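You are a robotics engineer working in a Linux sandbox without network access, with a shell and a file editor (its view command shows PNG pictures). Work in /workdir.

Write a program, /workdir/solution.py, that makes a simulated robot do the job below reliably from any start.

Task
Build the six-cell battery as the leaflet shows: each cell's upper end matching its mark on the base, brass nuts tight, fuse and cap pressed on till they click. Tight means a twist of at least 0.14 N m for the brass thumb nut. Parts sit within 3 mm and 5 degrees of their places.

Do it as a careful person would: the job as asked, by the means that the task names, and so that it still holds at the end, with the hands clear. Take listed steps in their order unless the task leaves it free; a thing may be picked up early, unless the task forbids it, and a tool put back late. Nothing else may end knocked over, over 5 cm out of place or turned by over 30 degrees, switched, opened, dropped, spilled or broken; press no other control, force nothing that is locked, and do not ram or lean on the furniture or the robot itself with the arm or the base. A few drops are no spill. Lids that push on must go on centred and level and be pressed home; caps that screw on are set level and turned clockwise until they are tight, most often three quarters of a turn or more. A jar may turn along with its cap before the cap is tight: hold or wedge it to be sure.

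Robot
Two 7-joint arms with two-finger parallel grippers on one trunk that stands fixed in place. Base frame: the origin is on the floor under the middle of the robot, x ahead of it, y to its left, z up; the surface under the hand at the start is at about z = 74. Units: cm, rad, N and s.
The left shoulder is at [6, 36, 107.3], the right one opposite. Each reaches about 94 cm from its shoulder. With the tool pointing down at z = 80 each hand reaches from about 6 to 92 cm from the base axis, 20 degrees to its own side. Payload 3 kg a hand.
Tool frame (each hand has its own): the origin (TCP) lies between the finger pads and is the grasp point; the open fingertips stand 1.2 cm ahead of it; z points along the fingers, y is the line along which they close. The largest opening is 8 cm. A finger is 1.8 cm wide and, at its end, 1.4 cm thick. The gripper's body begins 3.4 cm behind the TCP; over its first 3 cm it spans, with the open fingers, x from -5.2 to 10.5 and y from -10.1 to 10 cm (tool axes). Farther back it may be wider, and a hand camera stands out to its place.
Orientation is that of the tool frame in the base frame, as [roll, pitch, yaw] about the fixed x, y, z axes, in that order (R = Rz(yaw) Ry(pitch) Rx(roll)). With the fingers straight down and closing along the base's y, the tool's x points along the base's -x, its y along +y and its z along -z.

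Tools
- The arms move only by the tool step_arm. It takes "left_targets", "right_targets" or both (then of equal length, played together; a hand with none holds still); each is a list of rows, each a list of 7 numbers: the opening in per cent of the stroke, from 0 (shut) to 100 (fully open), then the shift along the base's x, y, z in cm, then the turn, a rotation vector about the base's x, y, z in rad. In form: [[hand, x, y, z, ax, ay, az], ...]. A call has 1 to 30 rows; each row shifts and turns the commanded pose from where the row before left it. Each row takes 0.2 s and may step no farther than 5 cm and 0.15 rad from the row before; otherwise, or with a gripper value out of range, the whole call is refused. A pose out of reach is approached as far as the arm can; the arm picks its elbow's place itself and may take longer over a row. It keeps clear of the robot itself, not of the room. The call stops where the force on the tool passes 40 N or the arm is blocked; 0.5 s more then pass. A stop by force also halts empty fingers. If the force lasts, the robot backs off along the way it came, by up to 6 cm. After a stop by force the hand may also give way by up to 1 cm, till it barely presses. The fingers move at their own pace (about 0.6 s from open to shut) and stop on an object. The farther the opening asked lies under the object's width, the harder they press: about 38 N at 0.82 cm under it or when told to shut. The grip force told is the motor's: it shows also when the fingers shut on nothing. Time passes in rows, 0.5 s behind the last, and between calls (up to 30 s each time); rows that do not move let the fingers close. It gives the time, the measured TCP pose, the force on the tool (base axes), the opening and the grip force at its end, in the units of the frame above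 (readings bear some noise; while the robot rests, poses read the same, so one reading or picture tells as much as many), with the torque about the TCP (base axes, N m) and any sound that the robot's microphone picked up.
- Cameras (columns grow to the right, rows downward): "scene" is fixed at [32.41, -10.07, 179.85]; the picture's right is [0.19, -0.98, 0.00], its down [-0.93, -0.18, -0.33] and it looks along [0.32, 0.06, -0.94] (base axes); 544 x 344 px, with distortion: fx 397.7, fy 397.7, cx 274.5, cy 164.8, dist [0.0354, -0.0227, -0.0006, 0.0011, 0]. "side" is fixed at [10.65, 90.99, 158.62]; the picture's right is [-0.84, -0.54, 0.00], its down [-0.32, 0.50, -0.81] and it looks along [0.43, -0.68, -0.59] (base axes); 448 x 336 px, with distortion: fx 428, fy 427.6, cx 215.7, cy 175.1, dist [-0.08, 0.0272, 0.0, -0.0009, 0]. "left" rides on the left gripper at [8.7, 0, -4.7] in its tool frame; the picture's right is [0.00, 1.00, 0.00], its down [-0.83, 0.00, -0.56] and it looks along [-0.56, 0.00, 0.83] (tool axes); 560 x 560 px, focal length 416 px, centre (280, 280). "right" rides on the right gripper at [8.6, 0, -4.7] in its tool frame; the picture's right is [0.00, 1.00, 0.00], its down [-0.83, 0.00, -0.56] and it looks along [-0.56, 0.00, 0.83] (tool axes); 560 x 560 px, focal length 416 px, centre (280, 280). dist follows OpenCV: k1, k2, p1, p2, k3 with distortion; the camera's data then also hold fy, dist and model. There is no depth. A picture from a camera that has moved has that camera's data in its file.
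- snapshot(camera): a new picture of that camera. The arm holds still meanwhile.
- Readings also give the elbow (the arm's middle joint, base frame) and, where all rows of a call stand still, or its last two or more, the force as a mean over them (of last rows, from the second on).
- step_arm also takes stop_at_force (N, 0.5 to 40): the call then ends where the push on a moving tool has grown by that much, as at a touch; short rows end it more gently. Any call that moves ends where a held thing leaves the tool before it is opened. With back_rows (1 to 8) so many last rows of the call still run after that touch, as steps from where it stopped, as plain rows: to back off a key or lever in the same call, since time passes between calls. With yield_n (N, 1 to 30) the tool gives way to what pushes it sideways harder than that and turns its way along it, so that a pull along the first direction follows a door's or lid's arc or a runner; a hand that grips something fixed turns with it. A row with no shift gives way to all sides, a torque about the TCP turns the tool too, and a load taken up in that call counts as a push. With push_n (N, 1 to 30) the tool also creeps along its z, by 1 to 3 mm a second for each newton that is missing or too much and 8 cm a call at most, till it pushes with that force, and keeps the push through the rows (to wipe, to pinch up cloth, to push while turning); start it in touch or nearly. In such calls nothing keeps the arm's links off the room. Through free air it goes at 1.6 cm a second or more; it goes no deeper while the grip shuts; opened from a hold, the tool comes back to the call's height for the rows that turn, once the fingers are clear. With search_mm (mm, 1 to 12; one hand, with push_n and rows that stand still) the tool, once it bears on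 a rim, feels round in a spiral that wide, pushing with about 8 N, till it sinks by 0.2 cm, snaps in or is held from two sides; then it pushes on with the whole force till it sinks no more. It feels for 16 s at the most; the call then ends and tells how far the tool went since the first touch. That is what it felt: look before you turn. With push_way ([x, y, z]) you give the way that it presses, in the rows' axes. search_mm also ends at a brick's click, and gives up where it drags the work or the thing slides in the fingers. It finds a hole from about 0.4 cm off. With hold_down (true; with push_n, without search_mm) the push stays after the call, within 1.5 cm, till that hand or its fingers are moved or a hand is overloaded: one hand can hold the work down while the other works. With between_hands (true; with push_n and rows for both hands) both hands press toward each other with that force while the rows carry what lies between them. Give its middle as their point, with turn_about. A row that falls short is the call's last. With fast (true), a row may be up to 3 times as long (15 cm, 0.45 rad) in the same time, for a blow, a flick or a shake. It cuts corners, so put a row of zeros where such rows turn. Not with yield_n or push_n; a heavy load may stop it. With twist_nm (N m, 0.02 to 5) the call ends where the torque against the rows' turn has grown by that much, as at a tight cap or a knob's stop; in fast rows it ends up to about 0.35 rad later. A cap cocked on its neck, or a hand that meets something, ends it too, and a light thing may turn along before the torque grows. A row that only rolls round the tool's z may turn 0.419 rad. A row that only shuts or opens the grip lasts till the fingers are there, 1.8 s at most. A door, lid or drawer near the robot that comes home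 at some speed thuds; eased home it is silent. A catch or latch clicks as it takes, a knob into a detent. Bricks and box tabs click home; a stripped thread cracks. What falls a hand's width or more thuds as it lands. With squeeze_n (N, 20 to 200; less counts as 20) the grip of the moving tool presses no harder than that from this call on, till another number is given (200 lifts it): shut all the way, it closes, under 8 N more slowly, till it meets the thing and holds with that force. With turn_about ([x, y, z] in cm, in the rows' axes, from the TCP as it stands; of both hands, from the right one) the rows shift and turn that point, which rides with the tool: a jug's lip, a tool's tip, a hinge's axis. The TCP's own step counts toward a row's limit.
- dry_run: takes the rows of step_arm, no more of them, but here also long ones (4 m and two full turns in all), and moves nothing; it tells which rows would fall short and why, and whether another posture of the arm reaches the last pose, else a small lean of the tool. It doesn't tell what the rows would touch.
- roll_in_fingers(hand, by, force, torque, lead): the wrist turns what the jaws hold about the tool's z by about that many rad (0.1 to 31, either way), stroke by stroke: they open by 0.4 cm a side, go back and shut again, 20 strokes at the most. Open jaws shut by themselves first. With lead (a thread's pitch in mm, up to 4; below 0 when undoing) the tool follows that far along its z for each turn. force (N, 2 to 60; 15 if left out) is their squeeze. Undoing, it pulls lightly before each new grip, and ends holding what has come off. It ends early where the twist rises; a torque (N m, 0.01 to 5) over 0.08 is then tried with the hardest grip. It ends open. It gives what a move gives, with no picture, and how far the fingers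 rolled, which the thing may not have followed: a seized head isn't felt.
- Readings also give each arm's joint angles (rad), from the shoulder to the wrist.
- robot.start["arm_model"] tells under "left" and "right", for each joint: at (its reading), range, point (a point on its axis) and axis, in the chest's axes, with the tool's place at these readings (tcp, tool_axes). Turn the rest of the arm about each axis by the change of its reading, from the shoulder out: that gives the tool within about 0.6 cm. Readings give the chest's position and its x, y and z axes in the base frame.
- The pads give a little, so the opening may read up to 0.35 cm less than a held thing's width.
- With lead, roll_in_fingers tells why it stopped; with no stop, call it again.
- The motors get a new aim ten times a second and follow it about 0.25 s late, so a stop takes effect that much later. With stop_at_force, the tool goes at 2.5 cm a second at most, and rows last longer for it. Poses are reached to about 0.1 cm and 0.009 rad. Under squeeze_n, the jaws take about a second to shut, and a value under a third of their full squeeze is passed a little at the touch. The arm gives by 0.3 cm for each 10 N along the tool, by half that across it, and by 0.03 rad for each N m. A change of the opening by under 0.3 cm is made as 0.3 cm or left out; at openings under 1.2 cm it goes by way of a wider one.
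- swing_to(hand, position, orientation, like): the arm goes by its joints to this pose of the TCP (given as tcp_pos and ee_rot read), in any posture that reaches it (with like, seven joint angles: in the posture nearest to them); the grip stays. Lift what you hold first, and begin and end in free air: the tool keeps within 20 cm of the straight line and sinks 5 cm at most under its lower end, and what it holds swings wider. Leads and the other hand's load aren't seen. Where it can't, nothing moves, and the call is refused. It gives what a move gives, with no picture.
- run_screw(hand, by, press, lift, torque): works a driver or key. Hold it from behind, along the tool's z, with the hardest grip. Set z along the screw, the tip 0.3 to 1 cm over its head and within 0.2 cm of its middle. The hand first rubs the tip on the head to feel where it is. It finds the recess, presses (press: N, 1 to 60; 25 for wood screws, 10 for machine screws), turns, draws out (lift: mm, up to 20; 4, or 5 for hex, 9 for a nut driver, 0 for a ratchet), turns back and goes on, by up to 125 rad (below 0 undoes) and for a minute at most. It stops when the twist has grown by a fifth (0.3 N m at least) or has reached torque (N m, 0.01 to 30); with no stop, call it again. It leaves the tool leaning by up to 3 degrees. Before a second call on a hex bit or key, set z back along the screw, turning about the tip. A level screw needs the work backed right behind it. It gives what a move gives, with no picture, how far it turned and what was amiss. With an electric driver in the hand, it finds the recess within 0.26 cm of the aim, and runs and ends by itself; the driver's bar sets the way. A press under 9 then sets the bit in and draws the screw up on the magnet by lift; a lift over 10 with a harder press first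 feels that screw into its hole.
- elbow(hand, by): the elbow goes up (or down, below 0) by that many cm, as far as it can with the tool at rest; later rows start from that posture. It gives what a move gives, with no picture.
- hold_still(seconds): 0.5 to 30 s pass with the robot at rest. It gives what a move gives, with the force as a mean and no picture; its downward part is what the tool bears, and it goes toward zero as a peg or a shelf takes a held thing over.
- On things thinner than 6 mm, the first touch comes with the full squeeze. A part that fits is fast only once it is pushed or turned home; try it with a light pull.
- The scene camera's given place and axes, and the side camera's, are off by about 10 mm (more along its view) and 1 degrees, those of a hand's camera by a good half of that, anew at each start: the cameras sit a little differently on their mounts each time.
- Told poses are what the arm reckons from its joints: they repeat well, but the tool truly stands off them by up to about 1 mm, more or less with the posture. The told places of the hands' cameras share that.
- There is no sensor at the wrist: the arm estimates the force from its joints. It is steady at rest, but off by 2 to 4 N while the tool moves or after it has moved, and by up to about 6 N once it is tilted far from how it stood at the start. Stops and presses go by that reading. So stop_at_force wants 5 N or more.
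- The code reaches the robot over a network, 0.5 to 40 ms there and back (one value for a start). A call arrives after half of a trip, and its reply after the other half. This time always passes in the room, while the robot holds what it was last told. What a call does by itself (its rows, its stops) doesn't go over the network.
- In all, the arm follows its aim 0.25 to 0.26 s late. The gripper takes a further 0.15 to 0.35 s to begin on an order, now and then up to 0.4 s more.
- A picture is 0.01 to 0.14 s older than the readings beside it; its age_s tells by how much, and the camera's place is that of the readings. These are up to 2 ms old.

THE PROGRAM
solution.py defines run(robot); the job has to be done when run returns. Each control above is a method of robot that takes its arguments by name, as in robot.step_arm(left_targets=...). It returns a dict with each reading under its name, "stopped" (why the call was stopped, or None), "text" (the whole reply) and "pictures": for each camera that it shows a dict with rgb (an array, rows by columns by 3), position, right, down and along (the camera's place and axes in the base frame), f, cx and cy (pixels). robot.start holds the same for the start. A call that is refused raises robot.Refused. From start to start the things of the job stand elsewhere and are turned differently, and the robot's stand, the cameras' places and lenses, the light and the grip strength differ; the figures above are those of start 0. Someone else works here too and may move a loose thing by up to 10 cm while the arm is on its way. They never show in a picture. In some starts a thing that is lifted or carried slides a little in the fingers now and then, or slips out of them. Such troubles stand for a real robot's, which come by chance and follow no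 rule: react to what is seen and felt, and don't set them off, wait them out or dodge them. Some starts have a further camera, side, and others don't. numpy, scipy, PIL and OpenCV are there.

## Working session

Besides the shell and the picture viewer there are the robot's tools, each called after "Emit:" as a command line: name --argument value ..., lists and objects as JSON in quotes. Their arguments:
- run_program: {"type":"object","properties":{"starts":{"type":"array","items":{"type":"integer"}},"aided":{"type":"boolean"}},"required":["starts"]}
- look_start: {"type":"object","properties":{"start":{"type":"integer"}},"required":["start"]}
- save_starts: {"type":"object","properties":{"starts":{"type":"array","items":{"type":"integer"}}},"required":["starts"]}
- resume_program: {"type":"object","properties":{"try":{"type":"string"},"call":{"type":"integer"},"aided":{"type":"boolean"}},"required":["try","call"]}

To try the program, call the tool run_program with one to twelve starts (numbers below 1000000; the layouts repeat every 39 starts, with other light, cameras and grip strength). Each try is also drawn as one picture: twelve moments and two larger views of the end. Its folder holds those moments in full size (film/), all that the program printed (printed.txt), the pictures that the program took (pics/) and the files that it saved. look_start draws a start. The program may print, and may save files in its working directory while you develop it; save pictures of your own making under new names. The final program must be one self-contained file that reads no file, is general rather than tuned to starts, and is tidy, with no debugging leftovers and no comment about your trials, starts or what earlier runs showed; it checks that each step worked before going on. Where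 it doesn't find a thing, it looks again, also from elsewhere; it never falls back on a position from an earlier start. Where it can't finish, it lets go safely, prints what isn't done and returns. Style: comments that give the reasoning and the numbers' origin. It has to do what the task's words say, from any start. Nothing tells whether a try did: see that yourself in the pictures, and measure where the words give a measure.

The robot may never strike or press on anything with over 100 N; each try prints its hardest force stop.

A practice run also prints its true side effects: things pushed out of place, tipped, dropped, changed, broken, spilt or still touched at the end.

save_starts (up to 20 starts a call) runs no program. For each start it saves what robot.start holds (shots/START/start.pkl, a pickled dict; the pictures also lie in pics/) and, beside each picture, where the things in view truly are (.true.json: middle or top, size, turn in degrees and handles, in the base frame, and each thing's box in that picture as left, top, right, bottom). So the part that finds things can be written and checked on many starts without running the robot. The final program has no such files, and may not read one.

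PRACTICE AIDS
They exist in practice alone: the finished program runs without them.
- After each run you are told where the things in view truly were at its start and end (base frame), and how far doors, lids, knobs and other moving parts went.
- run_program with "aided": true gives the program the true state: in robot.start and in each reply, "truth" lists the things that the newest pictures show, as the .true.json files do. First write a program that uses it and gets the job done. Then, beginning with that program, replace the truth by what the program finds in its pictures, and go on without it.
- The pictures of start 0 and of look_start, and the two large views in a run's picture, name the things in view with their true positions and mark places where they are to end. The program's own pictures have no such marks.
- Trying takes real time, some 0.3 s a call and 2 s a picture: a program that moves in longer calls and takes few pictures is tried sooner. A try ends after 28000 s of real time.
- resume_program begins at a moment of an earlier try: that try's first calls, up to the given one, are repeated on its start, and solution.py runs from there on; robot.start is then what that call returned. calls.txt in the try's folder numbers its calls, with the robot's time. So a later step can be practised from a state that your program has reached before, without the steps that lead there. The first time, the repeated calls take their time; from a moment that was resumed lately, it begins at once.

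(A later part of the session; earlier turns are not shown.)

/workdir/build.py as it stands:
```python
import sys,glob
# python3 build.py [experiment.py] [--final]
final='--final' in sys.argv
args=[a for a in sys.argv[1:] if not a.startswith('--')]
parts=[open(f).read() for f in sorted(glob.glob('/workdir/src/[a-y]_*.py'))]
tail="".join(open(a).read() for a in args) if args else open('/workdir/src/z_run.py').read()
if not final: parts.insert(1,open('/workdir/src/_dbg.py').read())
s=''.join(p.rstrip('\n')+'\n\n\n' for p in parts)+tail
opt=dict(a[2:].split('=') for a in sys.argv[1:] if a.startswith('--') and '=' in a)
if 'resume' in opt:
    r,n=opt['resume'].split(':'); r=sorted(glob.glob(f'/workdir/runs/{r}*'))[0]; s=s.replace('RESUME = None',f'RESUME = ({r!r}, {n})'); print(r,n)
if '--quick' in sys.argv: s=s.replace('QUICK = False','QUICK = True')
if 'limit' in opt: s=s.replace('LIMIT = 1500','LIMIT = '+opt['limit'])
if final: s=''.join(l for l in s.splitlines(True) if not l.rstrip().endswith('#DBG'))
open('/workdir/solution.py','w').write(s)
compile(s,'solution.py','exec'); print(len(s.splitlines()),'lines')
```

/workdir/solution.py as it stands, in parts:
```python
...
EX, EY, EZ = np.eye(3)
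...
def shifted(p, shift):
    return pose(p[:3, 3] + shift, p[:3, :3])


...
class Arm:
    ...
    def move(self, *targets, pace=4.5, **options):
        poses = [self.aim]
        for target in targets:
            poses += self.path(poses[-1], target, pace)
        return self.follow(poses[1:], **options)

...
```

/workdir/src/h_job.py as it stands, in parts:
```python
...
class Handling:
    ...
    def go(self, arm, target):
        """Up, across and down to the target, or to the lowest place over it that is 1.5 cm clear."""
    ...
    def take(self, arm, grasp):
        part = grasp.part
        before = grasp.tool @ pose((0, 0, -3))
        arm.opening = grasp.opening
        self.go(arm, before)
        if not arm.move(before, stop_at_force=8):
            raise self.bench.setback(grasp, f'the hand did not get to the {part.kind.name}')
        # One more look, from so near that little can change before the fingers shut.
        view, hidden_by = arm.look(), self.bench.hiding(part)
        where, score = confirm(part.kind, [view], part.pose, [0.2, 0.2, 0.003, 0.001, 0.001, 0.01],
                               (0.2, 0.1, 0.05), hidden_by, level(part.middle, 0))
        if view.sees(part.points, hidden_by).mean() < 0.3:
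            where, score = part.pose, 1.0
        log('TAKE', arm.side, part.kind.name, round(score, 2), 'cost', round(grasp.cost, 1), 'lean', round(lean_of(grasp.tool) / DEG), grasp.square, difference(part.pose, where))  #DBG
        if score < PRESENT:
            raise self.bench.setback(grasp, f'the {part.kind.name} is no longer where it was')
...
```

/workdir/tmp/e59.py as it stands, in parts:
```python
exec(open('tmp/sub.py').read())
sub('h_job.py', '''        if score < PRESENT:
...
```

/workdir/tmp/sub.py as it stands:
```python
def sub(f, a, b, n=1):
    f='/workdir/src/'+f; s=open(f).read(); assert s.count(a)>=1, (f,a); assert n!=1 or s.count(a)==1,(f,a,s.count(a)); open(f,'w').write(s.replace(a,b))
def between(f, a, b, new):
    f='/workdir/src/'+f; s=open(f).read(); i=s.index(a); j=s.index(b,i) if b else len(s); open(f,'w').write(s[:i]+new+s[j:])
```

```bash
cd /workdir && for f in $(grep -l "passed its limit" runs/04[3-9]*/log.txt runs/05*/log.txt); do echo "== $f"; grep -n "passed its limit" $f | while IFS=: read n rest; do sed -n "1,${n}p" $f | grep -v -E "^ *[0-9.]+ +(\+|picture)" | tail -1 | cut -c1-110; echo "   $rest" | sed -E 's/J\[[^]]*\]//' | cut -c1-210; done; done 2>&1 | head -90
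```

```text
== runs/043_start131/log.txt
1302.6 DRAG 11.371024832474655 (np.float64(4.5700587579753185), 'right', array([ 77.717, -16.813,  77.294]), a
   1305.2     +step_arm {'right_targets': 21, 'push_n': 7, 'push_way': [0, 0, -1]} t=1258.1 R[80.04, -20.61, 75.35] F[-0.4, -1.0, -1.3] w0.0  | stops so far: 1, the hardest at 40 N / stopped in row 11 (right ha
== runs/047_start122/log.txt
1513.2 NUT 0.71 [ 8.235 -0.179 10.095]
   1526.4     +step_arm {'right_targets': 13, 'twist_nm': 0.3} t=1355.7 R[51.81, -8.72, 85.42] F[0.0, -0.6, 0.5] w1.94  | stops so far: 1, the hardest at 40 N / stopped in row 9 (right hand): the force on the t
== runs/047_start146/log.txt
 844.6 TAKE left nut 0.93 cost 0.0 lean 0 True [-0.025 -0.008  0.     0.     0.    -0.   ]
    845.5     +step_arm {'left_targets': 1, 'squeeze_n': 200} t=785.5 L[42.54, -0.68, 75.27] F[2.0, 2.1, 2.2] w3.04  | stops so far: 1, the hardest at 40 N / stopped in row 1 (left hand): the force on the tool 
== runs/053_start127/log.txt
 290.7 FR 200 23.9 1.92 0.02:2 0.02:7 0.02:9 0.03:13 0.14:13 0.31:13 0.41:14 0.52:17 0.53:21 rest 0.53:21
    291.6     +step_arm {'left_targets': 1} t=292.5 L[34.81, -21.85, 75.26] F[-1.3, -2.1, 1.5] w2.67  | stops so far: 1, the hardest at 40 N / stopped in row 1 (left hand): the force on the tool passed its limi
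== runs/053_start228/log.txt
 244.8 FR held [0.006 0.013 1.432] 7.572640158247346e-05 [ 38.939 -16.873  74.   ]
    252.0     +step_arm {'right_targets': 1} t=259.7 R[38.92, -16.88, 75.84] F[0.1, 0.7, 0.0] w1.84  | stops so far: 1, the hardest at 41 N / stopped in row 1 (right hand): the force on the tool passed its limi
 261.6 FR 20 17.2 1.89 0.00:4 0.01:9 0.03:11 0.05:15 0.05:21 0.06:25 0.06:32 0.07:35 0.07:38 rest 0.07:37
    268.9     +step_arm {'right_targets': 1} t=289.1 R[38.97, -16.9, 75.85] F[1.6, 1.6, -0.7] w1.83  | stops so far: 2, the hardest at 42 N / stopped in row 1 (right hand): the force on the tool passed its limi
 270.5 FR 200 44.8 1.84 0.01:3 0.01:9 0.01:13 0.01:20 0.01:23 0.05:27 0.05:31 0.06:35 0.01:1 rest 0.03:4
    278.0     +step_arm {'right_targets': 1} t=304.0 R[38.97, -16.93, 75.83] F[1.2, 1.1, 0.7] w1.88  | stops so far: 3, the hardest at 42 N / stopped in row 1 (right hand): the force on the tool passed its limi
== runs/054_start217/log.txt
 190.1 NUT 0.9 [ 8.223  0.067 10.12 ]
    201.0     +step_arm {'right_targets': 1, 'squeeze_n': 200} t=1686.9 R[52.07, 2.78, 85.23] F[-3.3, -2.1, -0.1] w1.89  | stops so far: 1, the hardest at 40 N / stopped in row 1 (right hand): the force on the 
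== runs/055_start151/log.txt
1008.9 PRESS [-4.1  3.1 17.9] 85.20892373917108
   1027.8     +step_arm {'left_targets': 6} t=1077.3 L[46.19, 7.13, 85.19] F[-1.5, 2.0, 2.4] w1.88  | stops so far: 1, the hardest at 40 N / stopped in row 6 (left hand): the force on the tool passed its limit 
1042.2 PRESS [-6.3  2.1 17. ] 85.21902133643675
   1055.8     +step_arm {'left_targets': 6} t=1084.9 L[46.46, 7.32, 85.22] F[-1.5, -1.6, 3.1] w1.88  | stops so far: 2, the hardest at 40 N / stopped in row 3 (left hand): the force on the tool passed its limit
1069.7 PRESS [-5.2  3.9 17.6] 85.2190232388554
   1082.8     +step_arm {'left_targets': 6} t=1091.9 L[46.53, 7.37, 85.21] F[-2.0, -1.1, 0.9] w1.88  | stops so far: 3, the hardest at 40 N / stopped in row 3 (left hand): the force on the tool passed its limit
1095.9 PRESS [-4.6  1.9 15.9] 85.19900087930803
   1113.1     +step_arm {'left_targets': 6} t=1099.4 L[46.73, 7.45, 85.2] F[-2.2, -1.8, 0.9] w1.88  | stops so far: 4, the hardest at 40 N / stopped in row 6 (left hand): the force on the tool passed its limit 
1304.0 PRESS [ 3.4  8.  32.8] 85.19992221633012
   1317.2     +step_arm {'right_targets': 6} t=1227.6 R[46.87, 7.9, 85.22] F[1.4, 1.9, 1.9] w1.88  | stops so far: 5, the hardest at 40 N / stopped in row 5 (right hand): the force on the tool passed its limit 
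1542.0 NUT 0.79 [ 8.309 -0.371 10.09 ]
   1562.0     +step_arm {'left_targets': 3} t=1360.5 L[46.43, 7.1, 85.2] F[-2.1, 1.2, 3.3] w2.38  | stops so far: 6, the hardest at 40 N / stopped in row 3 (left hand): the force on the tool passed its limit at
1755.5 PRESS [-2.9 -5.5 26.9] 85.21759849952994
   1759.4     +step_arm {'right_targets': 1, 'squeeze_n': 36} t=1489.8 R[46.25, 7.79, 85.23] F[0.4, 0.8, 1.6] w1.9  | stops so far: 7, the hardest at 40 N / stopped in row 1 (right hand): the force on the tool 
1774.8 PRESS [-2.9 -2.8 14.4] 85.17748657407208
   1784.2     +step_arm {'right_targets': 6} t=1499.9 R[46.16, 7.86, 85.23] F[1.5, 2.7, 1.2] w1.88  | stops so far: 8, the hardest at 40 N / stopped in row 2 (right hand): the force on the tool passed its limit
1938.5 PRESS [-6.  -7.1 29.5] 85.21418795907425
   1949.1     +step_arm {'right_targets': 6} t=1623.4 R[45.98, 8.32, 85.19] F[-1.1, -0.9, 4.1] w1.88  | stops so far: 9, the hardest at 40 N / stopped in row 5 (right hand): the force on the tool passed its lim
2002.1 PRESS [-6.8 -5.9 29.6] 85.18401244337335
   2010.7     +step_arm {'right_targets': 6} t=1640.0 R[45.81, 8.47, 85.22] F[1.2, 0.9, 3.1] w1.88  | stops so far: 10, the hardest at 40 N / stopped in row 2 (right hand): the force on the tool passed its limi
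2150.8 PRESS [-13.6   8.6  33.6] 85.19375130404552
   2154.9     +step_arm {'left_targets': 1, 'squeeze_n': 36} t=1765.9 L[45.99, 8.29, 85.16] F[-4.9, 3.6, 5.3] w1.9  | stops so far: 11, the hardest at 40 N / stopped in row 1 (left hand): the force on the tool 
2191.4 NUT 0.93 [ 8.014 -0.067 10.021]
   2204.9     +step_arm {'left_targets': 1, 'squeeze_n': 200} t=1780.8 L[46.04, 8.37, 85.19] F[-3.7, 2.8, 4.4] w1.88  | stops so far: 12, the hardest at 40 N / stopped in row 1 (left hand): the force on the too
2405.3 PRESS [-0.5 14.7 35.2] 85.23602818585151
   2408.8     +step_arm {'right_targets': 1, 'squeeze_n': 36} t=1992.1 R[46.18, 8.55, 85.19] F[2.7, 2.3, 1.7] w1.9  | stops so far: 13, the hardest at 45 N / stopped in row 1 (right hand): the force on the tool
2537.0 PRESS [-6.5  3.  18.7] 85.1917725862012
   2540.0     +step_arm {'left_targets': 1, 'squeeze_n': 36} t=2109.2 L[45.63, 7.64, 85.17] F[-1.8, 1.9, 1.0] w1.9  | stops so far: 14, the hardest at 45 N / stopped in row 1 (left hand): the force on the tool 
2586.3 PRESS [-1.6  5.7 31.7] 85.19218646242098
   2590.0     +step_arm {'left_targets': 1, 'squeeze_n': 36} t=2126.0 L[45.65, 7.78, 85.18] F[-6.0, 2.2, 6.2] w1.93  | stops so far: 15, the hardest at 45 N / stopped in row 1 (left hand): the force on the tool
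2818.0 NUT 0.83 [ 8.112  0.326 10.029]
   2832.9     +step_arm {'left_targets': 3} t=2261.5 L[46.03, 7.72, 85.16] F[-1.3, -0.1, 4.3] w2.38  | stops so far: 16, the hardest at 45 N / stopped in row 3 (left hand): the force on the tool passed its limi
3313.9 PRESS [-7.4  0.5 17.9] 85.19297373506949
   3319.5     +step_arm {'left_targets': 1, 'squeeze_n': 36} t=2515.8 L[45.02, 18.21, 85.19] F[-3.5, 1.3, 2.0] w1.93  | stops so far: 17, the hardest at 45 N / stopped in row 1 (left hand): the force on the too
3362.0 NUT 0.92 [-8.374  0.052 10.009]
   3382.2     +step_arm {'left_targets': 3} t=2532.2 L[44.9, 18.27, 85.17] F[-1.8, 1.2, 4.8] w2.38  | stops so far: 18, the hardest at 45 N / stopped in row 3 (left hand): the force on the tool passed its limit
3421.1 PRESS [-7.8  4.6 17.9] 85.17312731297638
   3426.0     +step_arm {'left_targets': 1, 'squeeze_n': 36} t=2542.6 L[45.14, 18.12, 85.17] F[-3.0, -1.5, 2.3] w1.9  | stops so far: 19, the hardest at 45 N / stopped in row 1 (left hand): the force on the too
3697.9 PRESS [ 3.2  6.6 32.7] 85.1740633597818
   3701.2     +step_arm {'right_targets': 1, 'squeeze_n': 36} t=2681.2 R[45.19, 18.18, 85.22] F[1.3, 0.9, 2.7] w1.93  | stops so far: 20, the hardest at 45 N / stopped in row 1 (right hand): the force on the to
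3855.3 PRESS [-5.1  6.9 35.9] 85.19398680008058
   3858.1     +step_arm {'left_targets': 1, 'squeeze_n': 36} t=2800.8 L[45.26, 17.5, 85.24] F[-0.7, 2.6, 5.3] w1.9  | stops so far: 21, the hardest at 45 N / stopped in row 1 (left hand): the force on the tool 
3887.4 PRESS [-8.3  3.1 22.6] 85.20389154848574
   3892.4     +step_arm {'left_targets': 1, 'squeeze_n': 36} t=2809.3 L[45.0, 17.35, 85.18] F[-4.0, 2.8, 2.4] w1.88  | stops so far: 22, the hardest at 45 N / stopped in row 1 (left hand): the force on the tool
4043.3 PRESS [-7.5  0.6 16.9] 85.2635541618631
   4052.9     +step_arm {'left_targets': 6} t=2924.7 L[43.45, 33.5, 85.24] F[-4.0, -0.2, 3.1] w1.88  | stops so far: 23, the hardest at 45 N / stopped in row 2 (left hand): the force on the tool passed its limi
4062.8 PRESS [-4.8  3.4 18.8] 85.27350564982116
   4071.3     +step_arm {'left_targets': 6} t=2931.3 L[43.47, 33.52, 85.26] F[-3.9, -1.3, 0.5] w1.88  | stops so far: 24, the hardest at 45 N / stopped in row 2 (left hand): the force on the tool passed its lim
4104.3 NUT 0.95 [-8.487  0.129 10.008]
   4120.8     +step_arm {'left_targets': 3} t=2945.0 L[43.79, 34.02, 85.24] F[-1.8, 0.5, 5.1] w2.38  | stops so far: 25, the hardest at 45 N / stopped in row 3 (left hand): the force on the tool passed its limi
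4255.9 PRESS [-8.   7.5 39. ] 85.24221930007998
   4259.5     +step_arm {'left_targets': 1, 'squeeze_n': 36} t=3058.4 L[44.41, 34.32, 85.24] F[-2.3, 0.6, 3.3] w2.27  | stops so far: 26, the hardest at 50 N / stopped in row 1 (left hand): the force on the too
4283.9 PRESS [-6.9  1.8 20.2] 85.24221387771823
   4287.8     +step_arm {'left_targets': 1, 'squeeze_n': 36} t=3067.4 L[44.19, 34.05, 85.23] F[-2.8, 1.9, 3.1] w1.9  | stops so far: 27, the hardest at 50 N / stopped in row 1 (left hand): the force on the tool
4310.9 PRESS [-8.2  3.  21. ] 85.25219462145928
   4315.6     +step_arm {'left_targets': 1, 'squeeze_n': 36} t=3076.3 L[44.26, 34.05, 85.26] F[-4.2, -0.6, 3.6] w1.93  | stops so far: 28, the hardest at 50 N / stopped in row 1 (left hand): the force on the to
4379.3 PRESS [-6.4  2.2 20.5] 85.26136031567378
   4382.9     +step_arm {'left_targets': 1, 'squeeze_n': 36} t=3176.5 L[44.36, 33.91, 85.25] F[-4.3, 1.8, 2.8] w1.93  | stops so far: 29, the hardest at 50 N / stopped in row 1 (left hand): the force on the too
4399.7 PRESS [-8.   4.  22.7] 85.23121600976256
   4403.6     +step_arm {'left_targets': 1, 'squeeze_n': 36} t=3184.9 L[44.31, 33.85, 85.22] F[-2.7, 1.6, 2.4] w1.93  | stops so far: 30, the hardest at 50 N / stopped in row 1 (left hand): the force on the too
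4476.9 PRESS [-10.5   0.   37.1] 85.2411102937467
   4481.6     +step_arm {'left_targets': 1, 'squeeze_n': 36} t=3203.1 L[44.61, 33.88, 85.22] F[-0.4, 3.2, 0.9] w1.9  | stops so far: 31, the hardest at 50 N / stopped in row 1 (left hand): the force on the tool
4568.9 PRESS [-9.3  2.7 20.8] 85.23161064413145
   4574.2     +step_arm {'left_targets': 1, 'squeeze_n': 36} t=3316.4 L[44.72, 33.76, 85.23] F[-4.3, 1.9, 0.5] w1.93  | stops so far: 32, the hardest at 50 N / stopped in row 1 (left hand): the force on the too
4588.0 PRESS [-6.2  0.8 19.2] 85.24171133734758
   4593.1     +step_arm {'left_targets': 1, 'squeeze_n': 36} t=3324.5 L[44.76, 33.58, 85.22] F[-1.4, 0.2, 2.7] w1.93  | stops so far: 33, the hardest at 50 N / stopped in row 1 (left hand): the force on the too
4664.1 PRESS [-7.6  4.1 37.3] 85.2316922107812
```

```bash
cd /workdir && python3 - <<'EOF'
exec(open('tmp/sub.py').read())
sub('src/h_job.py',
"""        arm.opening = grasp.opening
        self.go(arm, before)
        if not arm.move(before, stop_at_force=8):
""",
"""        arm.opening = grasp.opening
        # The maps may miss a blank edge by a centimetre or two, so the hand feels its way down the last 5 cm.
        self.go(arm, shifted(before, 5 * EZ))
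        if not arm.move(before, stop_at_force=8):
""")
EOF
python3 build.py --final && diff solution.py old/final_4.py; python3 tmp/unused.py; awk 'length>120' solution.py | wc -l; cp solution.py old/final_5.py; rm -rf old/src_final5; cp -r src old/src_final5
```

```text
2483 lines
unused def run
0
Traceback (most recent call last):
  File "<stdin>", line 2, in <module>
  File "<string>", line 2, in sub
FileNotFoundError: [Errno 2] No such file or directory: '/workdir/src/src/h_job.py'
```

```bash
cd /workdir && python3 - <<'EOF'
exec(open('tmp/sub.py').read())
sub('h_job.py',
"""        arm.opening = grasp.opening
        self.go(arm, before)
        if not arm.move(before, stop_at_force=8):
""",
"""        arm.opening = grasp.opening
        # The maps may miss a blank edge by a centimetre or two, so the hand feels its way down the last 5 cm.
        self.go(arm, shifted(before, 5 * EZ))
        if not arm.move(before, stop_at_force=8):
""")
EOF
python3 build.py --final && diff solution.py old/final_4.py; python3 tmp/unused.py; awk 'length>120' solution.py | wc -l; cp solution.py old/final_5.py; rm -rf old/src_final5; cp -r src old/src_final5
```

```text
2484 lines
1887,1888c1887
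<         # The maps may miss a blank edge by a centimetre or two, so the hand feels its way down the last 5 cm.
<         self.go(arm, shifted(before, 5 * EZ))
---
>         self.go(arm, before)
unused def run
0
```

Emit:
run_program --starts '[320,342,350,282,283,284,285,286,287,288,289,290]' --aided false

```text
start 320: the program ran to its end; ended at 1742 s after 1497 calls; force stops 1, the hardest at 40 N; side effects: none; picture: runs/064_start320/film.png
truly, at the start (base frame, cm): battery base middle [65.4, -0.1, 79.4], turned -96.0 degrees; link strip middle [48.9, 22.1, 75.7], turned -94.0 degrees; black cell holder middle [60.9, 21.4, 76.0], turned -94.0 degrees; grey cell holder middle [41.1, 12.5, 75.7], turned 89.0 degrees; contact board middle [66.8, 21.0, 76.4], turned -94.0 degrees; battery cover middle [54.9, 21.7, 75.9], turned -94.0 degrees; lithium cell middle [44.5, -17.4, 77.5], turned -47.0 degrees; lithium cell middle [66.8, -20.8, 78.1], turned -87.0 degrees; lithium cell middle [47.8, -5.5, 77.5], turned 54.0 degrees; lithium cell middle [71.7, -15.4, 78.1], turned -87.0 degrees; lithium cell middle [46.8, -23.6, 77.5], turned 40.0 degrees; lithium cell middle [67.1, -26.0, 78.1], turned -87.0 degrees; brass thumb nut middle [46.9, 2.7, 74.6], turned -138.0 degrees; brass thumb nut middle [72.6, 8.6, 74.6], turned -38.0 degrees; purple fuse middle [52.0, 5.1, 74.4], turned 125.0 degrees; red socket cap middle [85.0, -28.5, 74.8], turned -9.0 degrees
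truly, at the end (base frame, cm): battery base middle [65.4, -0.2, 79.4], turned -105.0 degrees; link strip middle [65.4, -0.2, 75.3], turned -105.0 degrees; black cell holder middle [65.5, -0.2, 76.2], turned -105.0 degrees; grey cell holder middle [65.5, -0.2, 82.2], turned 75.0 degrees; contact board middle [65.5, -0.2, 83.8], turned -105.0 degrees; battery cover middle [65.5, -0.2, 83.5], turned -105.0 degrees; lithium cell middle [64.6, -3.7, 79.1], turned -76.0 degrees; lithium cell middle [66.4, 3.3, 79.1], turned -71.0 degrees; lithium cell middle [67.0, 5.6, 79.1], turned 56.0 degrees; lithium cell middle [64.0, -6.0, 79.1], turned -87.0 degrees; lithium cell middle [65.8, 0.9, 79.1], turned 55.0 degrees; lithium cell middle [65.2, -1.3, 79.1], turned -72.0 degrees; brass thumb nut middle [63.3, -8.1, 84.6], turned -22.0 degrees; brass thumb nut middle [67.6, 7.7, 84.6], turned -89.0 degrees; purple fuse middle [64.7, -3.2, 84.9], turned -105.0 degrees; red socket cap middle [66.5, 3.7, 84.9], turned -105.0 degrees
Looking again, as the plus cell slipped out of the fingers.
Looking again, as the plus cell slipped out of the fingers.
Looking again, as the contact board slipped out of the fingers.
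Looking again, as the fuse slipped out of the fingers.
The battery is built.

start 342: the program ran to its end; ended at 1304 s after 1023 calls; force stops 0; side effects: none; picture: runs/064_start342/film.png
truly, at the start (base frame, cm): battery base middle [46.6, 9.7, 79.4], turned 55.0 degrees; link strip middle [75.1, 10.1, 74.3], turned 53.0 degrees; black cell holder middle [75.2, 32.2, 76.0], turned -90.0 degrees; grey cell holder middle [51.8, 37.4, 75.0], turned 125.0 degrees; contact board middle [81.2, 32.2, 76.4], turned -90.0 degrees; battery cover middle [69.2, 32.2, 75.9], turned -90.0 degrees; lithium cell middle [82.4, -11.4, 77.5], turned 162.0 degrees; lithium cell middle [72.9, -10.5, 78.1], turned -90.0 degrees; lithium cell middle [74.1, -26.1, 77.5], turned -73.0 degrees; lithium cell middle [78.1, -5.3, 78.1], turned -90.0 degrees; lithium cell middle [63.8, 12.6, 77.5], turned -139.0 degrees; lithium cell middle [72.9, -15.7, 78.1], turned -90.0 degrees; brass thumb nut middle [48.3, -11.6, 74.6], turned 108.0 degrees; brass thumb nut middle [84.5, 3.0, 74.6], turned -151.0 degrees; purple fuse middle [50.6, -3.8, 74.4], turned 38.0 degrees; red socket cap middle [58.3, -4.1, 75.4], turned 0.0 degrees
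truly, at the end (base frame, cm): battery base middle [46.9, 10.1, 79.4], turned 49.0 degrees; link strip middle [46.9, 10.2, 75.3], turned 49.0 degrees; black cell holder middle [46.8, 10.1, 76.2], turned -131.0 degrees; grey cell holder middle [46.8, 10.1, 82.2], turned 49.0 degrees; contact board middle [46.9, 10.2, 83.8], turned 49.0 degrees; battery cover middle [46.8, 10.2, 83.5], turned 49.0 degrees; lithium cell middle [49.2, 12.8, 79.1], turned 0.0 degrees; lithium cell middle [47.6, 11.0, 79.1], turned 81.0 degrees; lithium cell middle [46.0, 9.2, 79.1], turned 96.0 degrees; lithium cell middle [50.7, 14.6, 79.1], turned 64.0 degrees; lithium cell middle [42.9, 5.5, 79.1], turned -180.0 degrees; lithium cell middle [44.4, 7.3, 79.1], turned 81.0 degrees; brass thumb nut middle [52.2, 16.4, 84.6], turned 156.0 degrees; brass thumb nut middle [41.5, 3.9, 84.6], turned -119.0 degrees; purple fuse middle [49.0, 12.6, 84.9], turned 49.0 degrees; red socket cap middle [44.3, 7.1, 85.1], turned 50.0 degrees
The battery is built.

start 350: the program ran to its end; ended at 1442 s after 1155 calls; force stops 0; side effects: none; picture: runs/064_start350/film.png
truly, at the start (base frame, cm): battery base middle [59.5, -3.9, 79.4], turned 173.0 degrees; link strip middle [58.2, 22.2, 75.7], turned -90.0 degrees; black cell holder middle [50.9, 15.8, 75.7], turned -107.0 degrees; grey cell holder middle [76.4, 2.3, 74.6], turned -83.0 degrees; contact board middle [72.5, 28.6, 76.4], turned 73.0 degrees; battery cover middle [64.2, 22.2, 75.9], turned -90.0 degrees; lithium cell middle [57.3, 2.9, 77.5], turned 63.0 degrees; lithium cell middle [68.2, -16.8, 78.1], turned -94.0 degrees; lithium cell middle [43.2, -13.8, 77.5], turned -156.0 degrees; lithium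 cell middle [73.7, -11.9, 78.1], turned -94.0 degrees; lithium cell middle [69.5, -28.2, 77.5], turned -51.0 degrees; lithium cell middle [67.9, -22.0, 78.1], turned -94.0 degrees; brass thumb nut middle [45.0, 8.8, 74.6], turned -155.0 degrees; brass thumb nut middle [50.4, -31.2, 74.6], turned -62.0 degrees; purple fuse middle [66.2, 6.0, 74.4], turned -46.0 degrees; red socket cap middle [45.9, -8.3, 74.8], turned 134.0 degrees
truly, at the end (base frame, cm): battery base middle [53.3, -4.3, 79.4], turned 127.0 degrees; link strip middle [53.3, -4.3, 75.3], turned -53.0 degrees; black cell holder middle [53.3, -4.3, 76.2], turned -53.0 degrees; grey cell holder middle [53.3, -4.3, 82.2], turned -53.0 degrees; contact board middle [53.3, -4.3, 83.8], turned 127.0 degrees; battery cover middle [53.3, -4.3, 83.5], turned 127.0 degrees; lithium cell middle [54.1, -5.2, 79.1], turned 115.0 degrees; lithium cell middle [49.7, 0.5, 79.1], turned 139.0 degrees; lithium cell middle [56.9, -9.0, 79.1], turned -106.0 degrees; lithium cell middle [52.6, -3.3, 79.1], turned 155.0 degrees; lithium cell middle [51.2, -1.4, 79.1], turned -150.0 degrees; lithium cell middle [55.5, -7.1, 79.1], turned 155.0 degrees; brass thumb nut middle [48.3, 2.2, 84.6], turned -69.0 degrees; brass thumb nut middle [58.2, -10.9, 84.6], turned -71.0 degrees; purple fuse middle [51.4, -1.8, 84.9], turned 127.0 degrees; red socket cap middle [55.7, -7.5, 84.9], turned 127.0 degrees
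The battery is built.

start 282: the program ran to its end; ended at 1732 s after 1469 calls; force stops 0; side effects: none; picture: runs/064_start282/film.png
truly, at the start (base frame, cm): battery base middle [53.8, -0.1, 79.4], turned -175.0 degrees; link strip middle [54.5, 16.3, 75.7], turned -92.0 degrees; black cell holder middle [66.5, 15.8, 76.0], turned -92.0 degrees; grey cell holder middle [45.5, 20.0, 75.1], turned 120.0 degrees; contact board middle [72.5, 15.6, 76.4], turned -92.0 degrees; battery cover middle [60.5, 16.0, 75.9], turned -92.0 degrees; lithium cell middle [67.8, -0.6, 77.5], turned -16.0 degrees; lithium cell middle [69.7, -17.5, 78.1], turned -77.0 degrees; lithium cell middle [77.7, -36.1, 77.5], turned 158.0 degrees; lithium cell middle [73.6, -11.2, 78.1], turned -77.0 degrees; lithium cell middle [60.3, -11.5, 77.5], turned -178.0 degrees; lithium cell middle [70.8, -22.5, 78.1], turned -77.0 degrees; brass thumb nut middle [73.3, -38.3, 74.6], turned 97.0 degrees; brass thumb nut middle [36.0, -15.6, 74.6], turned 77.0 degrees; purple fuse middle [83.3, -34.5, 74.4], turned 139.0 degrees; red socket cap middle [49.2, -37.8, 74.8], turned 102.0 degrees
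truly, at the end (base frame, cm): battery base middle [53.5, -1.0, 79.4], turned 176.0 degrees; link strip middle [53.4, -1.0, 75.3], turned -4.0 degrees; black cell holder middle [53.5, -1.0, 76.2], turned -4.0 degrees; grey cell holder middle [53.5, -1.0, 82.2], turned -4.0 degrees; contact board middle [53.5, -1.0, 83.8], turned 176.0 degrees; battery cover middle [53.5, -1.0, 83.5], turned 176.0 degrees; lithium cell middle [49.9, -0.8, 79.1], turned -51.0 degrees; lithium cell middle [52.3, -0.9, 79.1], turned -142.0 degrees; lithium cell middle [54.7, -1.2, 79.1], turned 122.0 degrees; lithium cell middle [47.6, -0.6, 79.1], turned -149.0 degrees; lithium cell middle [59.4, -1.4, 79.1], turned 102.0 degrees; lithium cell middle [57.1, -1.3, 79.1], turned -141.0 degrees; brass thumb nut middle [61.6, -1.6, 84.6], turned 73.0 degrees; brass thumb nut middle [45.3, -0.4, 84.6], turned -173.0 degrees; purple fuse middle [50.4, -0.8, 84.9], turned -4.0 degrees; red socket cap middle [57.5, -1.3, 84.9], turned 176.0 degrees
Looking again, as the minus cell slipped out of the fingers.
Looking again, as the nut slipped out of the fingers.
Looking again, as the fingers met something beside the fuse.
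Looking again, as the fuse is no longer where it was.
The battery is built.

start 283: the program ran to its end; ended at 1560 s after 1240 calls; force stops 0; side effects: none; picture: runs/064_start283/film.png
truly, at the start (base frame, cm): battery base middle [63.3, -4.4, 79.4], turned -83.0 degrees; link strip middle [66.8, 12.5, 75.5], turned -159.0 degrees; black cell holder middle [50.2, -3.1, 74.6], turned 42.0 degrees; grey cell holder middle [72.2, -3.3, 74.6], turned -96.0 degrees; contact board middle [82.1, 22.3, 75.4], turned 2.0 degrees; battery cover middle [49.3, 19.5, 75.4], turned 65.0 degrees; lithium cell middle [78.1, -24.9, 77.5], turned -179.0 degrees; lithium cell middle [66.9, -26.0, 78.1], turned -97.0 degrees; lithium cell middle [36.4, -6.9, 77.5], turned 17.0 degrees; lithium cell middle [72.8, -21.5, 78.1], turned -97.0 degrees; lithium cell middle [49.5, -37.8, 77.5], turned -14.0 degrees; lithium cell middle [66.3, -31.1, 78.1], turned -97.0 degrees; brass thumb nut middle [44.5, -20.2, 74.6], turned -119.0 degrees; brass thumb nut middle [82.2, -34.3, 74.6], turned -137.0 degrees; purple fuse middle [78.3, -3.8, 74.4], turned 99.0 degrees; red socket cap middle [74.4, -15.2, 74.8], turned 158.0 degrees
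truly, at the end (base frame, cm): battery base middle [64.0, -4.3, 79.4], turned -83.0 degrees; link strip middle [64.0, -4.2, 75.3], turned -83.0 degrees; black cell holder middle [64.0, -4.2, 76.2], turned 97.0 degrees; grey cell holder middle [64.0, -4.2, 82.2], turned -83.0 degrees; contact board middle [64.0, -4.2, 83.8], turned -83.0 degrees; battery cover middle [64.0, -4.2, 83.5], turned -83.0 degrees; lithium cell middle [63.9, -3.0, 79.1], turned -143.0 degrees; lithium cell middle [64.7, -10.2, 79.1], turned -61.0 degrees; lithium cell middle [63.3, 1.8, 79.1], turned 39.0 degrees; lithium cell middle [64.1, -5.4, 79.1], turned -61.0 degrees; lithium cell middle [64.4, -7.8, 79.1], turned 38.0 degrees; lithium cell middle [63.6, -0.6, 79.1], turned -47.0 degrees; brass thumb nut middle [65.0, -12.4, 84.6], turned -72.0 degrees; brass thumb nut middle [63.1, 3.9, 84.6], turned 14.0 degrees; purple fuse middle [64.4, -7.4, 84.9], turned 97.0 degrees; red socket cap middle [63.5, -0.3, 84.9], turned 96.0 degrees
Looking again, as the black holder is not where it seemed to be.
Looking again, as the cap slipped out of the fingers.
The battery is built.

start 284: the program ran to its end; ended at 1835 s after 1563 calls; force stops 1, the hardest at 40 N; side effects: none; picture: runs/064_start284/film.png
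truly, at the start (base frame, cm): battery base middle [39.9, 14.5, 79.4], turned -89.0 degrees; link strip middle [57.2, 3.9, 74.3], turned 167.0 degrees; black cell holder middle [75.7, 22.8, 75.7], turned -83.0 degrees; grey cell holder middle [57.7, 19.6, 76.0], turned -88.0 degrees; contact board middle [66.6, 24.0, 76.2], turned 87.0 degrees; battery cover middle [62.2, -4.9, 74.5], turned 12.0 degrees; lithium cell middle [93.2, -25.2, 77.5], turned -96.0 degrees; lithium cell middle [71.3, -19.1, 78.1], turned -92.0 degrees; lithium cell middle [55.2, -32.1, 77.5], turned 83.0 degrees; lithium cell middle [76.7, -14.0, 78.1], turned -92.0 degrees; lithium cell middle [85.9, -24.3, 77.5], turned 158.0 degrees; lithium cell middle [71.2, -24.3, 78.1], turned -92.0 degrees; brass thumb nut middle [44.8, -8.2, 74.6], turned 130.0 degrees; brass thumb nut middle [82.9, -32.7, 74.6], turned -161.0 degrees; purple fuse middle [80.5, -7.9, 74.4], turned 93.0 degrees; red socket cap middle [74.2, 4.5, 74.8], turned -24.0 degrees
truly, at the end (base frame, cm): battery base middle [32.5, 13.2, 79.4], turned -146.0 degrees; link strip middle [32.5, 13.2, 75.3], turned 34.0 degrees; black cell holder middle [32.6, 13.2, 76.2], turned -146.0 degrees; grey cell holder middle [32.6, 13.2, 82.2], turned -146.0 degrees; contact board middle [32.6, 13.2, 83.8], turned -146.0 degrees; battery cover middle [32.5, 13.1, 83.5], turned -146.0 degrees; lithium cell middle [29.6, 11.2, 79.1], turned -77.0 degrees; lithium cell middle [27.6, 9.8, 79.1], turned 161.0 degrees; lithium cell middle [37.6, 16.5, 79.1], turned 72.0 degrees; lithium cell middle [35.6, 15.2, 79.1], turned -117.0 degrees; lithium cell middle [33.6, 13.8, 79.1], turned 25.0 degrees; lithium cell middle [31.6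, 12.5, 79.1], turned -118.0 degrees; brass thumb nut middle [25.7, 8.6, 84.6], turned 87.0 degrees; brass thumb nut middle [39.3, 17.7, 84.6], turned 111.0 degrees; purple fuse middle [29.9, 11.4, 84.9], turned -146.0 degrees; red socket cap middle [35.9, 15.4, 84.9], turned 34.0 degrees
Looking again, as the minus cell slipped out of the fingers.
Looking again, as the nut slipped out of the fingers.
Looking again, as the nut is not where it was.
Looking again, as the nut is not where it was.
Looking again, as the battery is no longer where it was.
The battery is built.

start 285: the program ran to its end; ended at 1239 s after 1059 calls; force stops 0; side effects: none; picture: runs/064_start285/film.png
truly, at the start (base frame, cm): battery base middle [59.3, -1.4, 79.4], turned -102.0 degrees; link strip middle [57.5, 21.2, 75.7], turned 87.0 degrees; black cell holder middle [70.2, 22.2, 76.0], turned -90.0 degrees; grey cell holder middle [46.5, 24.3, 75.0], turned 133.0 degrees; contact board middle [76.2, 22.2, 76.4], turned -90.0 degrees; battery cover middle [64.2, 22.2, 75.9], turned -90.0 degrees; lithium cell middle [81.6, -24.3, 77.5], turned -22.0 degrees; lithium cell middle [68.0, -21.7, 78.1], turned -79.0 degrees; lithium cell middle [70.4, 0.0, 77.5], turned 51.0 degrees; lithium cell middle [72.1, -15.6, 78.1], turned -79.0 degrees; lithium cell middle [70.1, -6.9, 77.5], turned -23.0 degrees; lithium cell middle [69.0, -26.8, 78.1], turned -79.0 degrees; brass thumb nut middle [47.7, -2.2, 74.6], turned 84.0 degrees; brass thumb nut middle [51.9, -5.6, 74.6], turned 106.0 degrees; purple fuse middle [50.0, 8.7, 74.4], turned -35.0 degrees; red socket cap middle [71.9, 7.3, 74.8], turned 44.0 degrees
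truly, at the end (base frame, cm): battery base middle [59.5, -1.5, 79.4], turned -108.0 degrees; link strip middle [59.5, -1.5, 75.3], turned 73.0 degrees; black cell holder middle [59.5, -1.4, 76.2], turned -107.0 degrees; grey cell holder middle [59.6, -1.4, 82.2], turned 73.0 degrees; contact board middle [59.6, -1.4, 83.8], turned -107.0 degrees; battery cover middle [59.6, -1.5, 83.5], turned -107.0 degrees; lithium cell middle [58.5, -4.8, 79.1], turned -9.0 degrees; lithium cell middle [59.2, -2.6, 79.1], turned -67.0 degrees; lithium cell middle [61.4, 4.3, 79.1], turned 49.0 degrees; lithium cell middle [60.7, 2.0, 79.1], turned -66.0 degrees; lithium cell middle [59.9, -0.3, 79.1], turned -26.0 degrees; lithium cell middle [57.8, -7.2, 79.1], turned -66.0 degrees; brass thumb nut middle [57.1, -9.3, 84.6], turned -173.0 degrees; brass thumb nut middle [62.0, 6.4, 84.6], turned 86.0 degrees; purple fuse middle [58.6, -4.4, 84.9], turned 73.0 degrees; red socket cap middle [60.8, 2.4, 84.9], turned 73.0 degrees
Looking again, as the nut is no longer where it was.
The battery is built.

start 286: the program ran to its end; ended at 1813 s after 1461 calls; force stops 0; side effects: none; picture: runs/064_start286/film.png
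truly, at the start (base frame, cm): battery base middle [73.9, 14.2, 79.4], turned -95.0 degrees; link strip middle [61.2, 47.4, 74.7], turned -3.0 degrees; black cell holder middle [74.2, 36.2, 76.0], turned -93.0 degrees; grey cell holder middle [49.2, 31.7, 75.5], turned 157.0 degrees; contact board middle [80.2, 35.8, 76.4], turned -93.0 degrees; battery cover middle [48.7, 13.7, 74.5], turned -129.0 degrees; lithium cell middle [80.9, 10.4, 77.5], turned -148.0 degrees; lithium cell middle [78.2, -6.1, 78.1], turned -104.0 degrees; lithium cell middle [52.1, 0.0, 77.5], turned -15.0 degrees; lithium cell middle [84.5, -2.3, 78.1], turned -104.0 degrees; lithium cell middle [60.2, -17.3, 77.5], turned 116.0 degrees; lithium cell middle [76.9, -11.2, 78.1], turned -104.0 degrees; brass thumb nut middle [64.1, -12.4, 75.2], turned 93.0 degrees; brass thumb nut middle [76.2, -22.7, 74.6], turned -83.0 degrees; purple fuse middle [60.2, 6.1, 74.4], turned 100.0 degrees; red socket cap middle [89.9, -16.8, 74.8], turned 96.0 degrees
truly, at the end (base frame, cm): battery base middle [43.7, 20.2, 79.4], turned -136.0 degrees; link strip middle [43.7, 20.2, 75.3], turned -136.0 degrees; black cell holder middle [43.7, 20.2, 76.2], turned -136.0 degrees; grey cell holder middle [43.7, 20.2, 82.2], turned 44.0 degrees; contact board middle [43.7, 20.2, 83.8], turned -136.0 degrees; battery cover middle [43.7, 20.2, 83.5], turned -136.0 degrees; lithium cell middle [41.1, 17.7, 79.1], turned 135.0 degrees; lithium cell middle [42.9, 19.3, 79.1], turned -121.0 degrees; lithium cell middle [48.1, 24.3, 79.1], turned -59.0 degrees; lithium cell middle [39.4, 16.0, 79.1], turned 120.0 degrees; lithium cell middle [44.6, 21.1, 79.1], turned 100.0 degrees; lithium cell middle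 [46.4, 22.7, 79.1], turned -121.0 degrees; brass thumb nut middle [49.6, 25.9, 84.6], turned 117.0 degrees; brass thumb nut middle [37.8, 14.5, 84.6], turned 37.0 degrees; purple fuse middle [41.4, 18.0, 85.0], turned 44.0 degrees; red socket cap middle [46.6, 23.0, 84.9], turned 44.0 degrees
Looking again, as the fingers met something beside the link strip.
Looking again, as the fingers met something beside the link strip.
Looking again, as the contact board slipped out of the fingers.
Looking again, as the fuse slipped out of the fingers.
Looking again, as the fuse slipped out of the fingers.
The battery is built.

start 287: the program ran to its end; ended at 1533 s after 1270 calls; force stops 0; side effects: none; picture: runs/064_start287/film.png
truly, at the start (base frame, cm): battery base middle [66.4, 2.3, 79.4], turned -8.0 degrees; link strip middle [58.6, 25.5, 75.7], turned -87.0 degrees; black cell holder middle [70.8, 28.6, 75.7], turned 86.0 degrees; grey cell holder middle [44.0, 1.0, 74.6], turned -1.0 degrees; contact board middle [45.0, 19.4, 75.4], turned -177.0 degrees; battery cover middle [45.4, 33.9, 74.5], turned 72.0 degrees; lithium cell middle [74.2, -27.2, 77.5], turned 19.0 degrees; lithium cell middle [67.0, -15.2, 78.1], turned -83.0 degrees; lithium cell middle [83.5, -23.4, 77.5], turned -45.0 degrees; lithium cell middle [71.5, -9.4, 78.1], turned -83.0 degrees; lithium cell middle [39.0, -16.7, 77.5], turned 35.0 degrees; lithium cell middle [67.6, -20.3, 78.1], turned -83.0 degrees; brass thumb nut middle [78.7, -13.9, 74.6], turned -15.0 degrees; brass thumb nut middle [38.2, -24.3, 74.6], turned -107.0 degrees; purple fuse middle [51.3, -7.4, 74.6], turned 176.0 degrees; red socket cap middle [54.7, -18.7, 75.4], turned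 -169.0 degrees
truly, at the end (base frame, cm): battery base middle [62.2, 6.0, 79.4], turned -40.0 degrees; link strip middle [62.2, 6.0, 75.3], turned -40.0 degrees; black cell holder middle [62.2, 6.1, 76.2], turned 140.0 degrees; grey cell holder middle [62.2, 6.1, 82.2], turned -40.0 degrees; contact board middle [62.2, 6.1, 83.8], turned -40.0 degrees; battery cover middle [62.2, 6.1, 83.5], turned -40.0 degrees; lithium cell middle [61.3, 6.9, 79.1], turned 114.0 degrees; lithium cell middle [66.8, 2.3, 79.1], turned -4.0 degrees; lithium cell middle [64.9, 3.8, 79.1], turned 19.0 degrees; lithium cell middle [59.4, 8.4, 79.1], turned -3.0 degrees; lithium cell middle [57.6, 9.9, 79.1], turned 101.0 degrees; lithium cell middle [63.1, 5.4, 79.1], turned -4.0 degrees; brass thumb nut middle [55.9, 11.3, 84.6], turned 55.0 degrees; brass thumb nut middle [68.5, 0.8, 84.6], turned -68.0 degrees; purple fuse middle [64.7, 4.0, 84.9], turned 140.0 degrees; red socket cap middle [59.1, 8.6, 84.9], turned 140.0 degrees
Looking again, as the black holder slipped out of the fingers.
Looking again, as the grey holder is no longer where it was.
The battery is built.

start 288: the program ran to its end; ended at 1183 s after 963 calls; force stops 0; side effects: none; picture: runs/064_start288/film.png
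truly, at the start (base frame, cm): battery base middle [61.8, 11.8, 79.4], turned -18.0 degrees; link strip middle [60.3, 32.2, 75.7], turned -91.0 degrees; black cell holder middle [72.3, 32.1, 76.0], turned -91.0 degrees; grey cell holder middle [34.9, 26.1, 74.6], turned 91.0 degrees; contact board middle [78.3, 32.0, 76.4], turned -91.0 degrees; battery cover middle [66.3, 32.2, 75.9], turned -91.0 degrees; lithium cell middle [69.5, -20.4, 77.5], turned -159.0 degrees; lithium cell middle [70.6, -4.5, 78.1], turned -88.0 degrees; lithium cell middle [68.6, -26.1, 77.5], turned 117.0 degrees; lithium cell middle [75.6, 0.9, 78.1], turned -88.0 degrees; lithium cell middle [44.5, 6.8, 77.5], turned 106.0 degrees; lithium cell middle [70.8, -9.7, 78.1], turned -88.0 degrees; brass thumb nut middle [78.8, 11.5, 74.6], turned -57.0 degrees; brass thumb nut middle [46.6, -6.9, 74.6], turned 5.0 degrees; purple fuse middle [44.9, 26.6, 74.4], turned 111.0 degrees; red socket cap middle [59.3, -17.0, 75.1], turned 94.0 degrees
truly, at the end (base frame, cm): battery base middle [63.7, 10.4, 79.4], turned -22.0 degrees; link strip middle [63.7, 10.4, 75.3], turned -22.0 degrees; black cell holder middle [63.7, 10.4, 76.2], turned -22.0 degrees; grey cell holder middle [63.7, 10.4, 82.2], turned 158.0 degrees; contact board middle [63.7, 10.4, 83.8], turned -22.0 degrees; battery cover middle [63.7, 10.4, 83.5], turned -22.0 degrees; lithium cell middle [62.6, 10.9, 79.1], turned -59.0 degrees; lithium cell middle [60.3, 11.8, 79.1], turned -4.0 degrees; lithium cell middle [67.0, 9.1, 79.1], turned -145.0 degrees; lithium cell middle [69.3, 8.2, 79.1], turned -5.0 degrees; lithium cell middle [58.1, 12.6, 79.1], turned 160.0 degrees; lithium cell middle [64.8, 10.0, 79.1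], turned 11.0 degrees; brass thumb nut middle [56.1, 13.5, 84.6], turned -77.0 degrees; brass thumb nut middle [71.3, 7.4, 84.6], turned 128.0 degrees; purple fuse middle [66.7, 9.2, 84.9], turned 158.0 degrees; red socket cap middle [60.0, 11.9, 84.9], turned 159.0 degrees
The battery is built.

start 289: the program ran to its end; ended at 3224 s after 2827 calls; force stops 0; side effects: none; picture: runs/064_start289/film.png
truly, at the start (base frame, cm): battery base middle [63.7, 3.9, 79.4], turned -86.0 degrees; link strip middle [57.1, 29.1, 75.7], turned 76.0 degrees; black cell holder middle [66.7, 27.8, 76.0], turned -90.0 degrees; grey cell holder middle [41.7, 25.5, 75.3], turned 155.0 degrees; contact board middle [71.6, 29.0, 76.4], turned -95.0 degrees; battery cover middle [46.3, 1.6, 74.5], turned -38.0 degrees; lithium cell middle [71.0, 0.1, 77.5], turned 121.0 degrees; lithium cell middle [66.4, -18.6, 78.1], turned -87.0 degrees; lithium cell middle [31.8, -12.4, 77.5], turned -147.0 degrees; lithium cell middle [71.3, -13.2, 78.1], turned -87.0 degrees; lithium cell middle [78.7, -11.3, 77.5], turned -145.0 degrees; lithium cell middle [66.6, -23.8, 78.1], turned -87.0 degrees; brass thumb nut middle [57.5, 0.3, 74.6], turned 54.0 degrees; brass thumb nut middle [44.0, -8.1, 74.6], turned 90.0 degrees; purple fuse middle [35.6, -20.0, 74.4], turned -102.0 degrees; red socket cap middle [42.0, -14.6, 74.8], turned -27.0 degrees
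truly, at the end (base frame, cm): battery base middle [63.7, 4.0, 79.4], turned -86.0 degrees; link strip middle [63.7, 4.1, 75.3], turned 95.0 degrees; black cell holder middle [63.8, 4.1, 76.2], turned -86.0 degrees; grey cell holder middle [41.7, 25.5, 75.3], turned 155.0 degrees; contact board middle [71.6, 29.0, 76.4], turned -95.0 degrees; battery cover middle [46.3, 1.6, 74.5], turned -38.0 degrees; lithium cell middle [63.7, 5.3, 79.1], turned 140.0 degrees; lithium cell middle [63.5, 7.7, 79.1], turned -53.0 degrees; lithium cell middle [63.3, 10.1, 79.1], turned -143.0 degrees; lithium cell middle [63.9, 2.9, 79.1], turned -53.0 degrees; lithium cell middle [64.1, 0.5, 79.1], turned -110.0 degrees; lithium cell middle [66.0, -23.4, 78.2], turned -90.0 degrees; brass thumb nut middle [55.2, 6.4, 74.6], turned 54.0 degrees; brass thumb nut middle [44.0, -8.1, 74.6], turned 90.0 degrees; purple fuse middle [35.6, -20.0, 74.4], turned -102.0 degrees; red socket cap middle [42.0, -14.6, 74.8], turned -27.0 degrees
Looking again, as the nut is no longer where it was.
Looking again, as the minus cell slipped out of the fingers.
Looking again, as the minus cell slipped out of the fingers.
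Looking again, as the minus cell slipped out of the fingers.
Looking again, as the minus cell was not found.
Looking again, as the minus cell is not where it seemed to be.
Looking again, as the minus cell was not found.
Looking again, as the minus cell is not where it seemed to be.
Looking again, as the minus cell was not found.
Looking again, as the minus cell was not found.
Looking again, as the minus cell was not found.
Looking again, as the minus cell is not where it seemed to be.
Looking again, as the minus cell was not found.
Looking again, as the minus cell is not where it seemed to be.
Looking again, as the minus cell was not found.
Looking again, as the minus cell is not where it seemed to be.
Looking again, as the minus cell was not found.
Looking again, as the minus cell is not where it seemed to be.
Looking again, as the minus cell was not found.
Looking again, as the minus cell was not found.
Looking again, as the minus cell was not found.
Looking again, as the minus cell is not where it seemed to be.
Looking again, as the minus cell was not found.
Stopped because the minus cell is not where it seemed to be. Not done: minus cell, grey holder, contact board, cover, nut, nut, fuse, cap, tightening the nuts.

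start 290: the program ran to its end; ended at 1681 s after 1353 calls; force stops 0; side effects: none; picture: runs/064_start290/film.png
truly, at the start (base frame, cm): battery base middle [71.4, 16.2, 79.4], turned 89.0 degrees; link strip middle [53.2, 38.8, 74.3], turned 84.0 degrees; black cell holder middle [80.2, 37.2, 76.0], turned -90.0 degrees; grey cell holder middle [46.7, 22.7, 74.6], turned -19.0 degrees; contact board middle [86.2, 37.2, 76.4], turned -90.0 degrees; battery cover middle [74.2, 37.2, 75.9], turned -90.0 degrees; lithium cell middle [85.4, 21.7, 77.5], turned -129.0 degrees; lithium cell middle [82.0, -6.9, 78.1], turned -93.0 degrees; lithium cell middle [63.9, 19.0, 77.5], turned -4.0 degrees; lithium cell middle [87.4, -1.9, 78.1], turned -93.0 degrees; lithium cell middle [83.9, -20.8, 77.5], turned -65.0 degrees; lithium cell middle [81.7, -12.1, 78.1], turned -93.0 degrees; brass thumb nut middle [80.0, 17.8, 74.6], turned -82.0 degrees; brass thumb nut middle [53.3, 8.8, 74.6], turned 63.0 degrees; purple fuse middle [45.3, -3.0, 74.4], turned 105.0 degrees; red socket cap middle [58.3, 13.0, 74.8], turned -143.0 degrees
truly, at the end (base frame, cm): battery base middle [55.3, -8.1, 79.4], turned 86.0 degrees; link strip middle [55.3, -8.1, 75.3], turned -94.0 degrees; black cell holder middle [55.4, -8.2, 76.2], turned -94.0 degrees; grey cell holder middle [55.3, -8.2, 82.2], turned -94.0 degrees; contact board middle [55.3, -8.2, 83.8], turned 86.0 degrees; battery cover middle [55.3, -8.2, 83.5], turned 86.0 degrees; lithium cell middle [55.6, -4.6, 79.1], turned 166.0 degrees; lithium cell middle [55.4, -7.0, 79.1], turned -155.0 degrees; lithium cell middle [54.9, -14.2, 79.1], turned -38.0 degrees; lithium cell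 middle [55.8, -2.2, 79.1], turned -28.0 degrees; lithium cell middle [55.3, -9.3, 79.1], turned -37.0 degrees; lithium cell middle [55.1, -11.8, 79.1], turned -66.0 degrees; brass thumb nut middle [54.8, -16.3, 84.6], turned -42.0 degrees; brass thumb nut middle [55.9, 0.1, 84.6], turned 144.0 degrees; purple fuse middle [55.5, -5.0, 84.9], turned 86.0 degrees; red socket cap middle [55.0, -12.1, 84.9], turned 86.0 degrees
Looking again, as the minus cell slipped out of the fingers.
Looking again, as the minus cell slipped out of the fingers.
Looking again, as the cover slipped out of the fingers.
Looking again, as the fuse slipped out of the fingers.
The battery is built.
```

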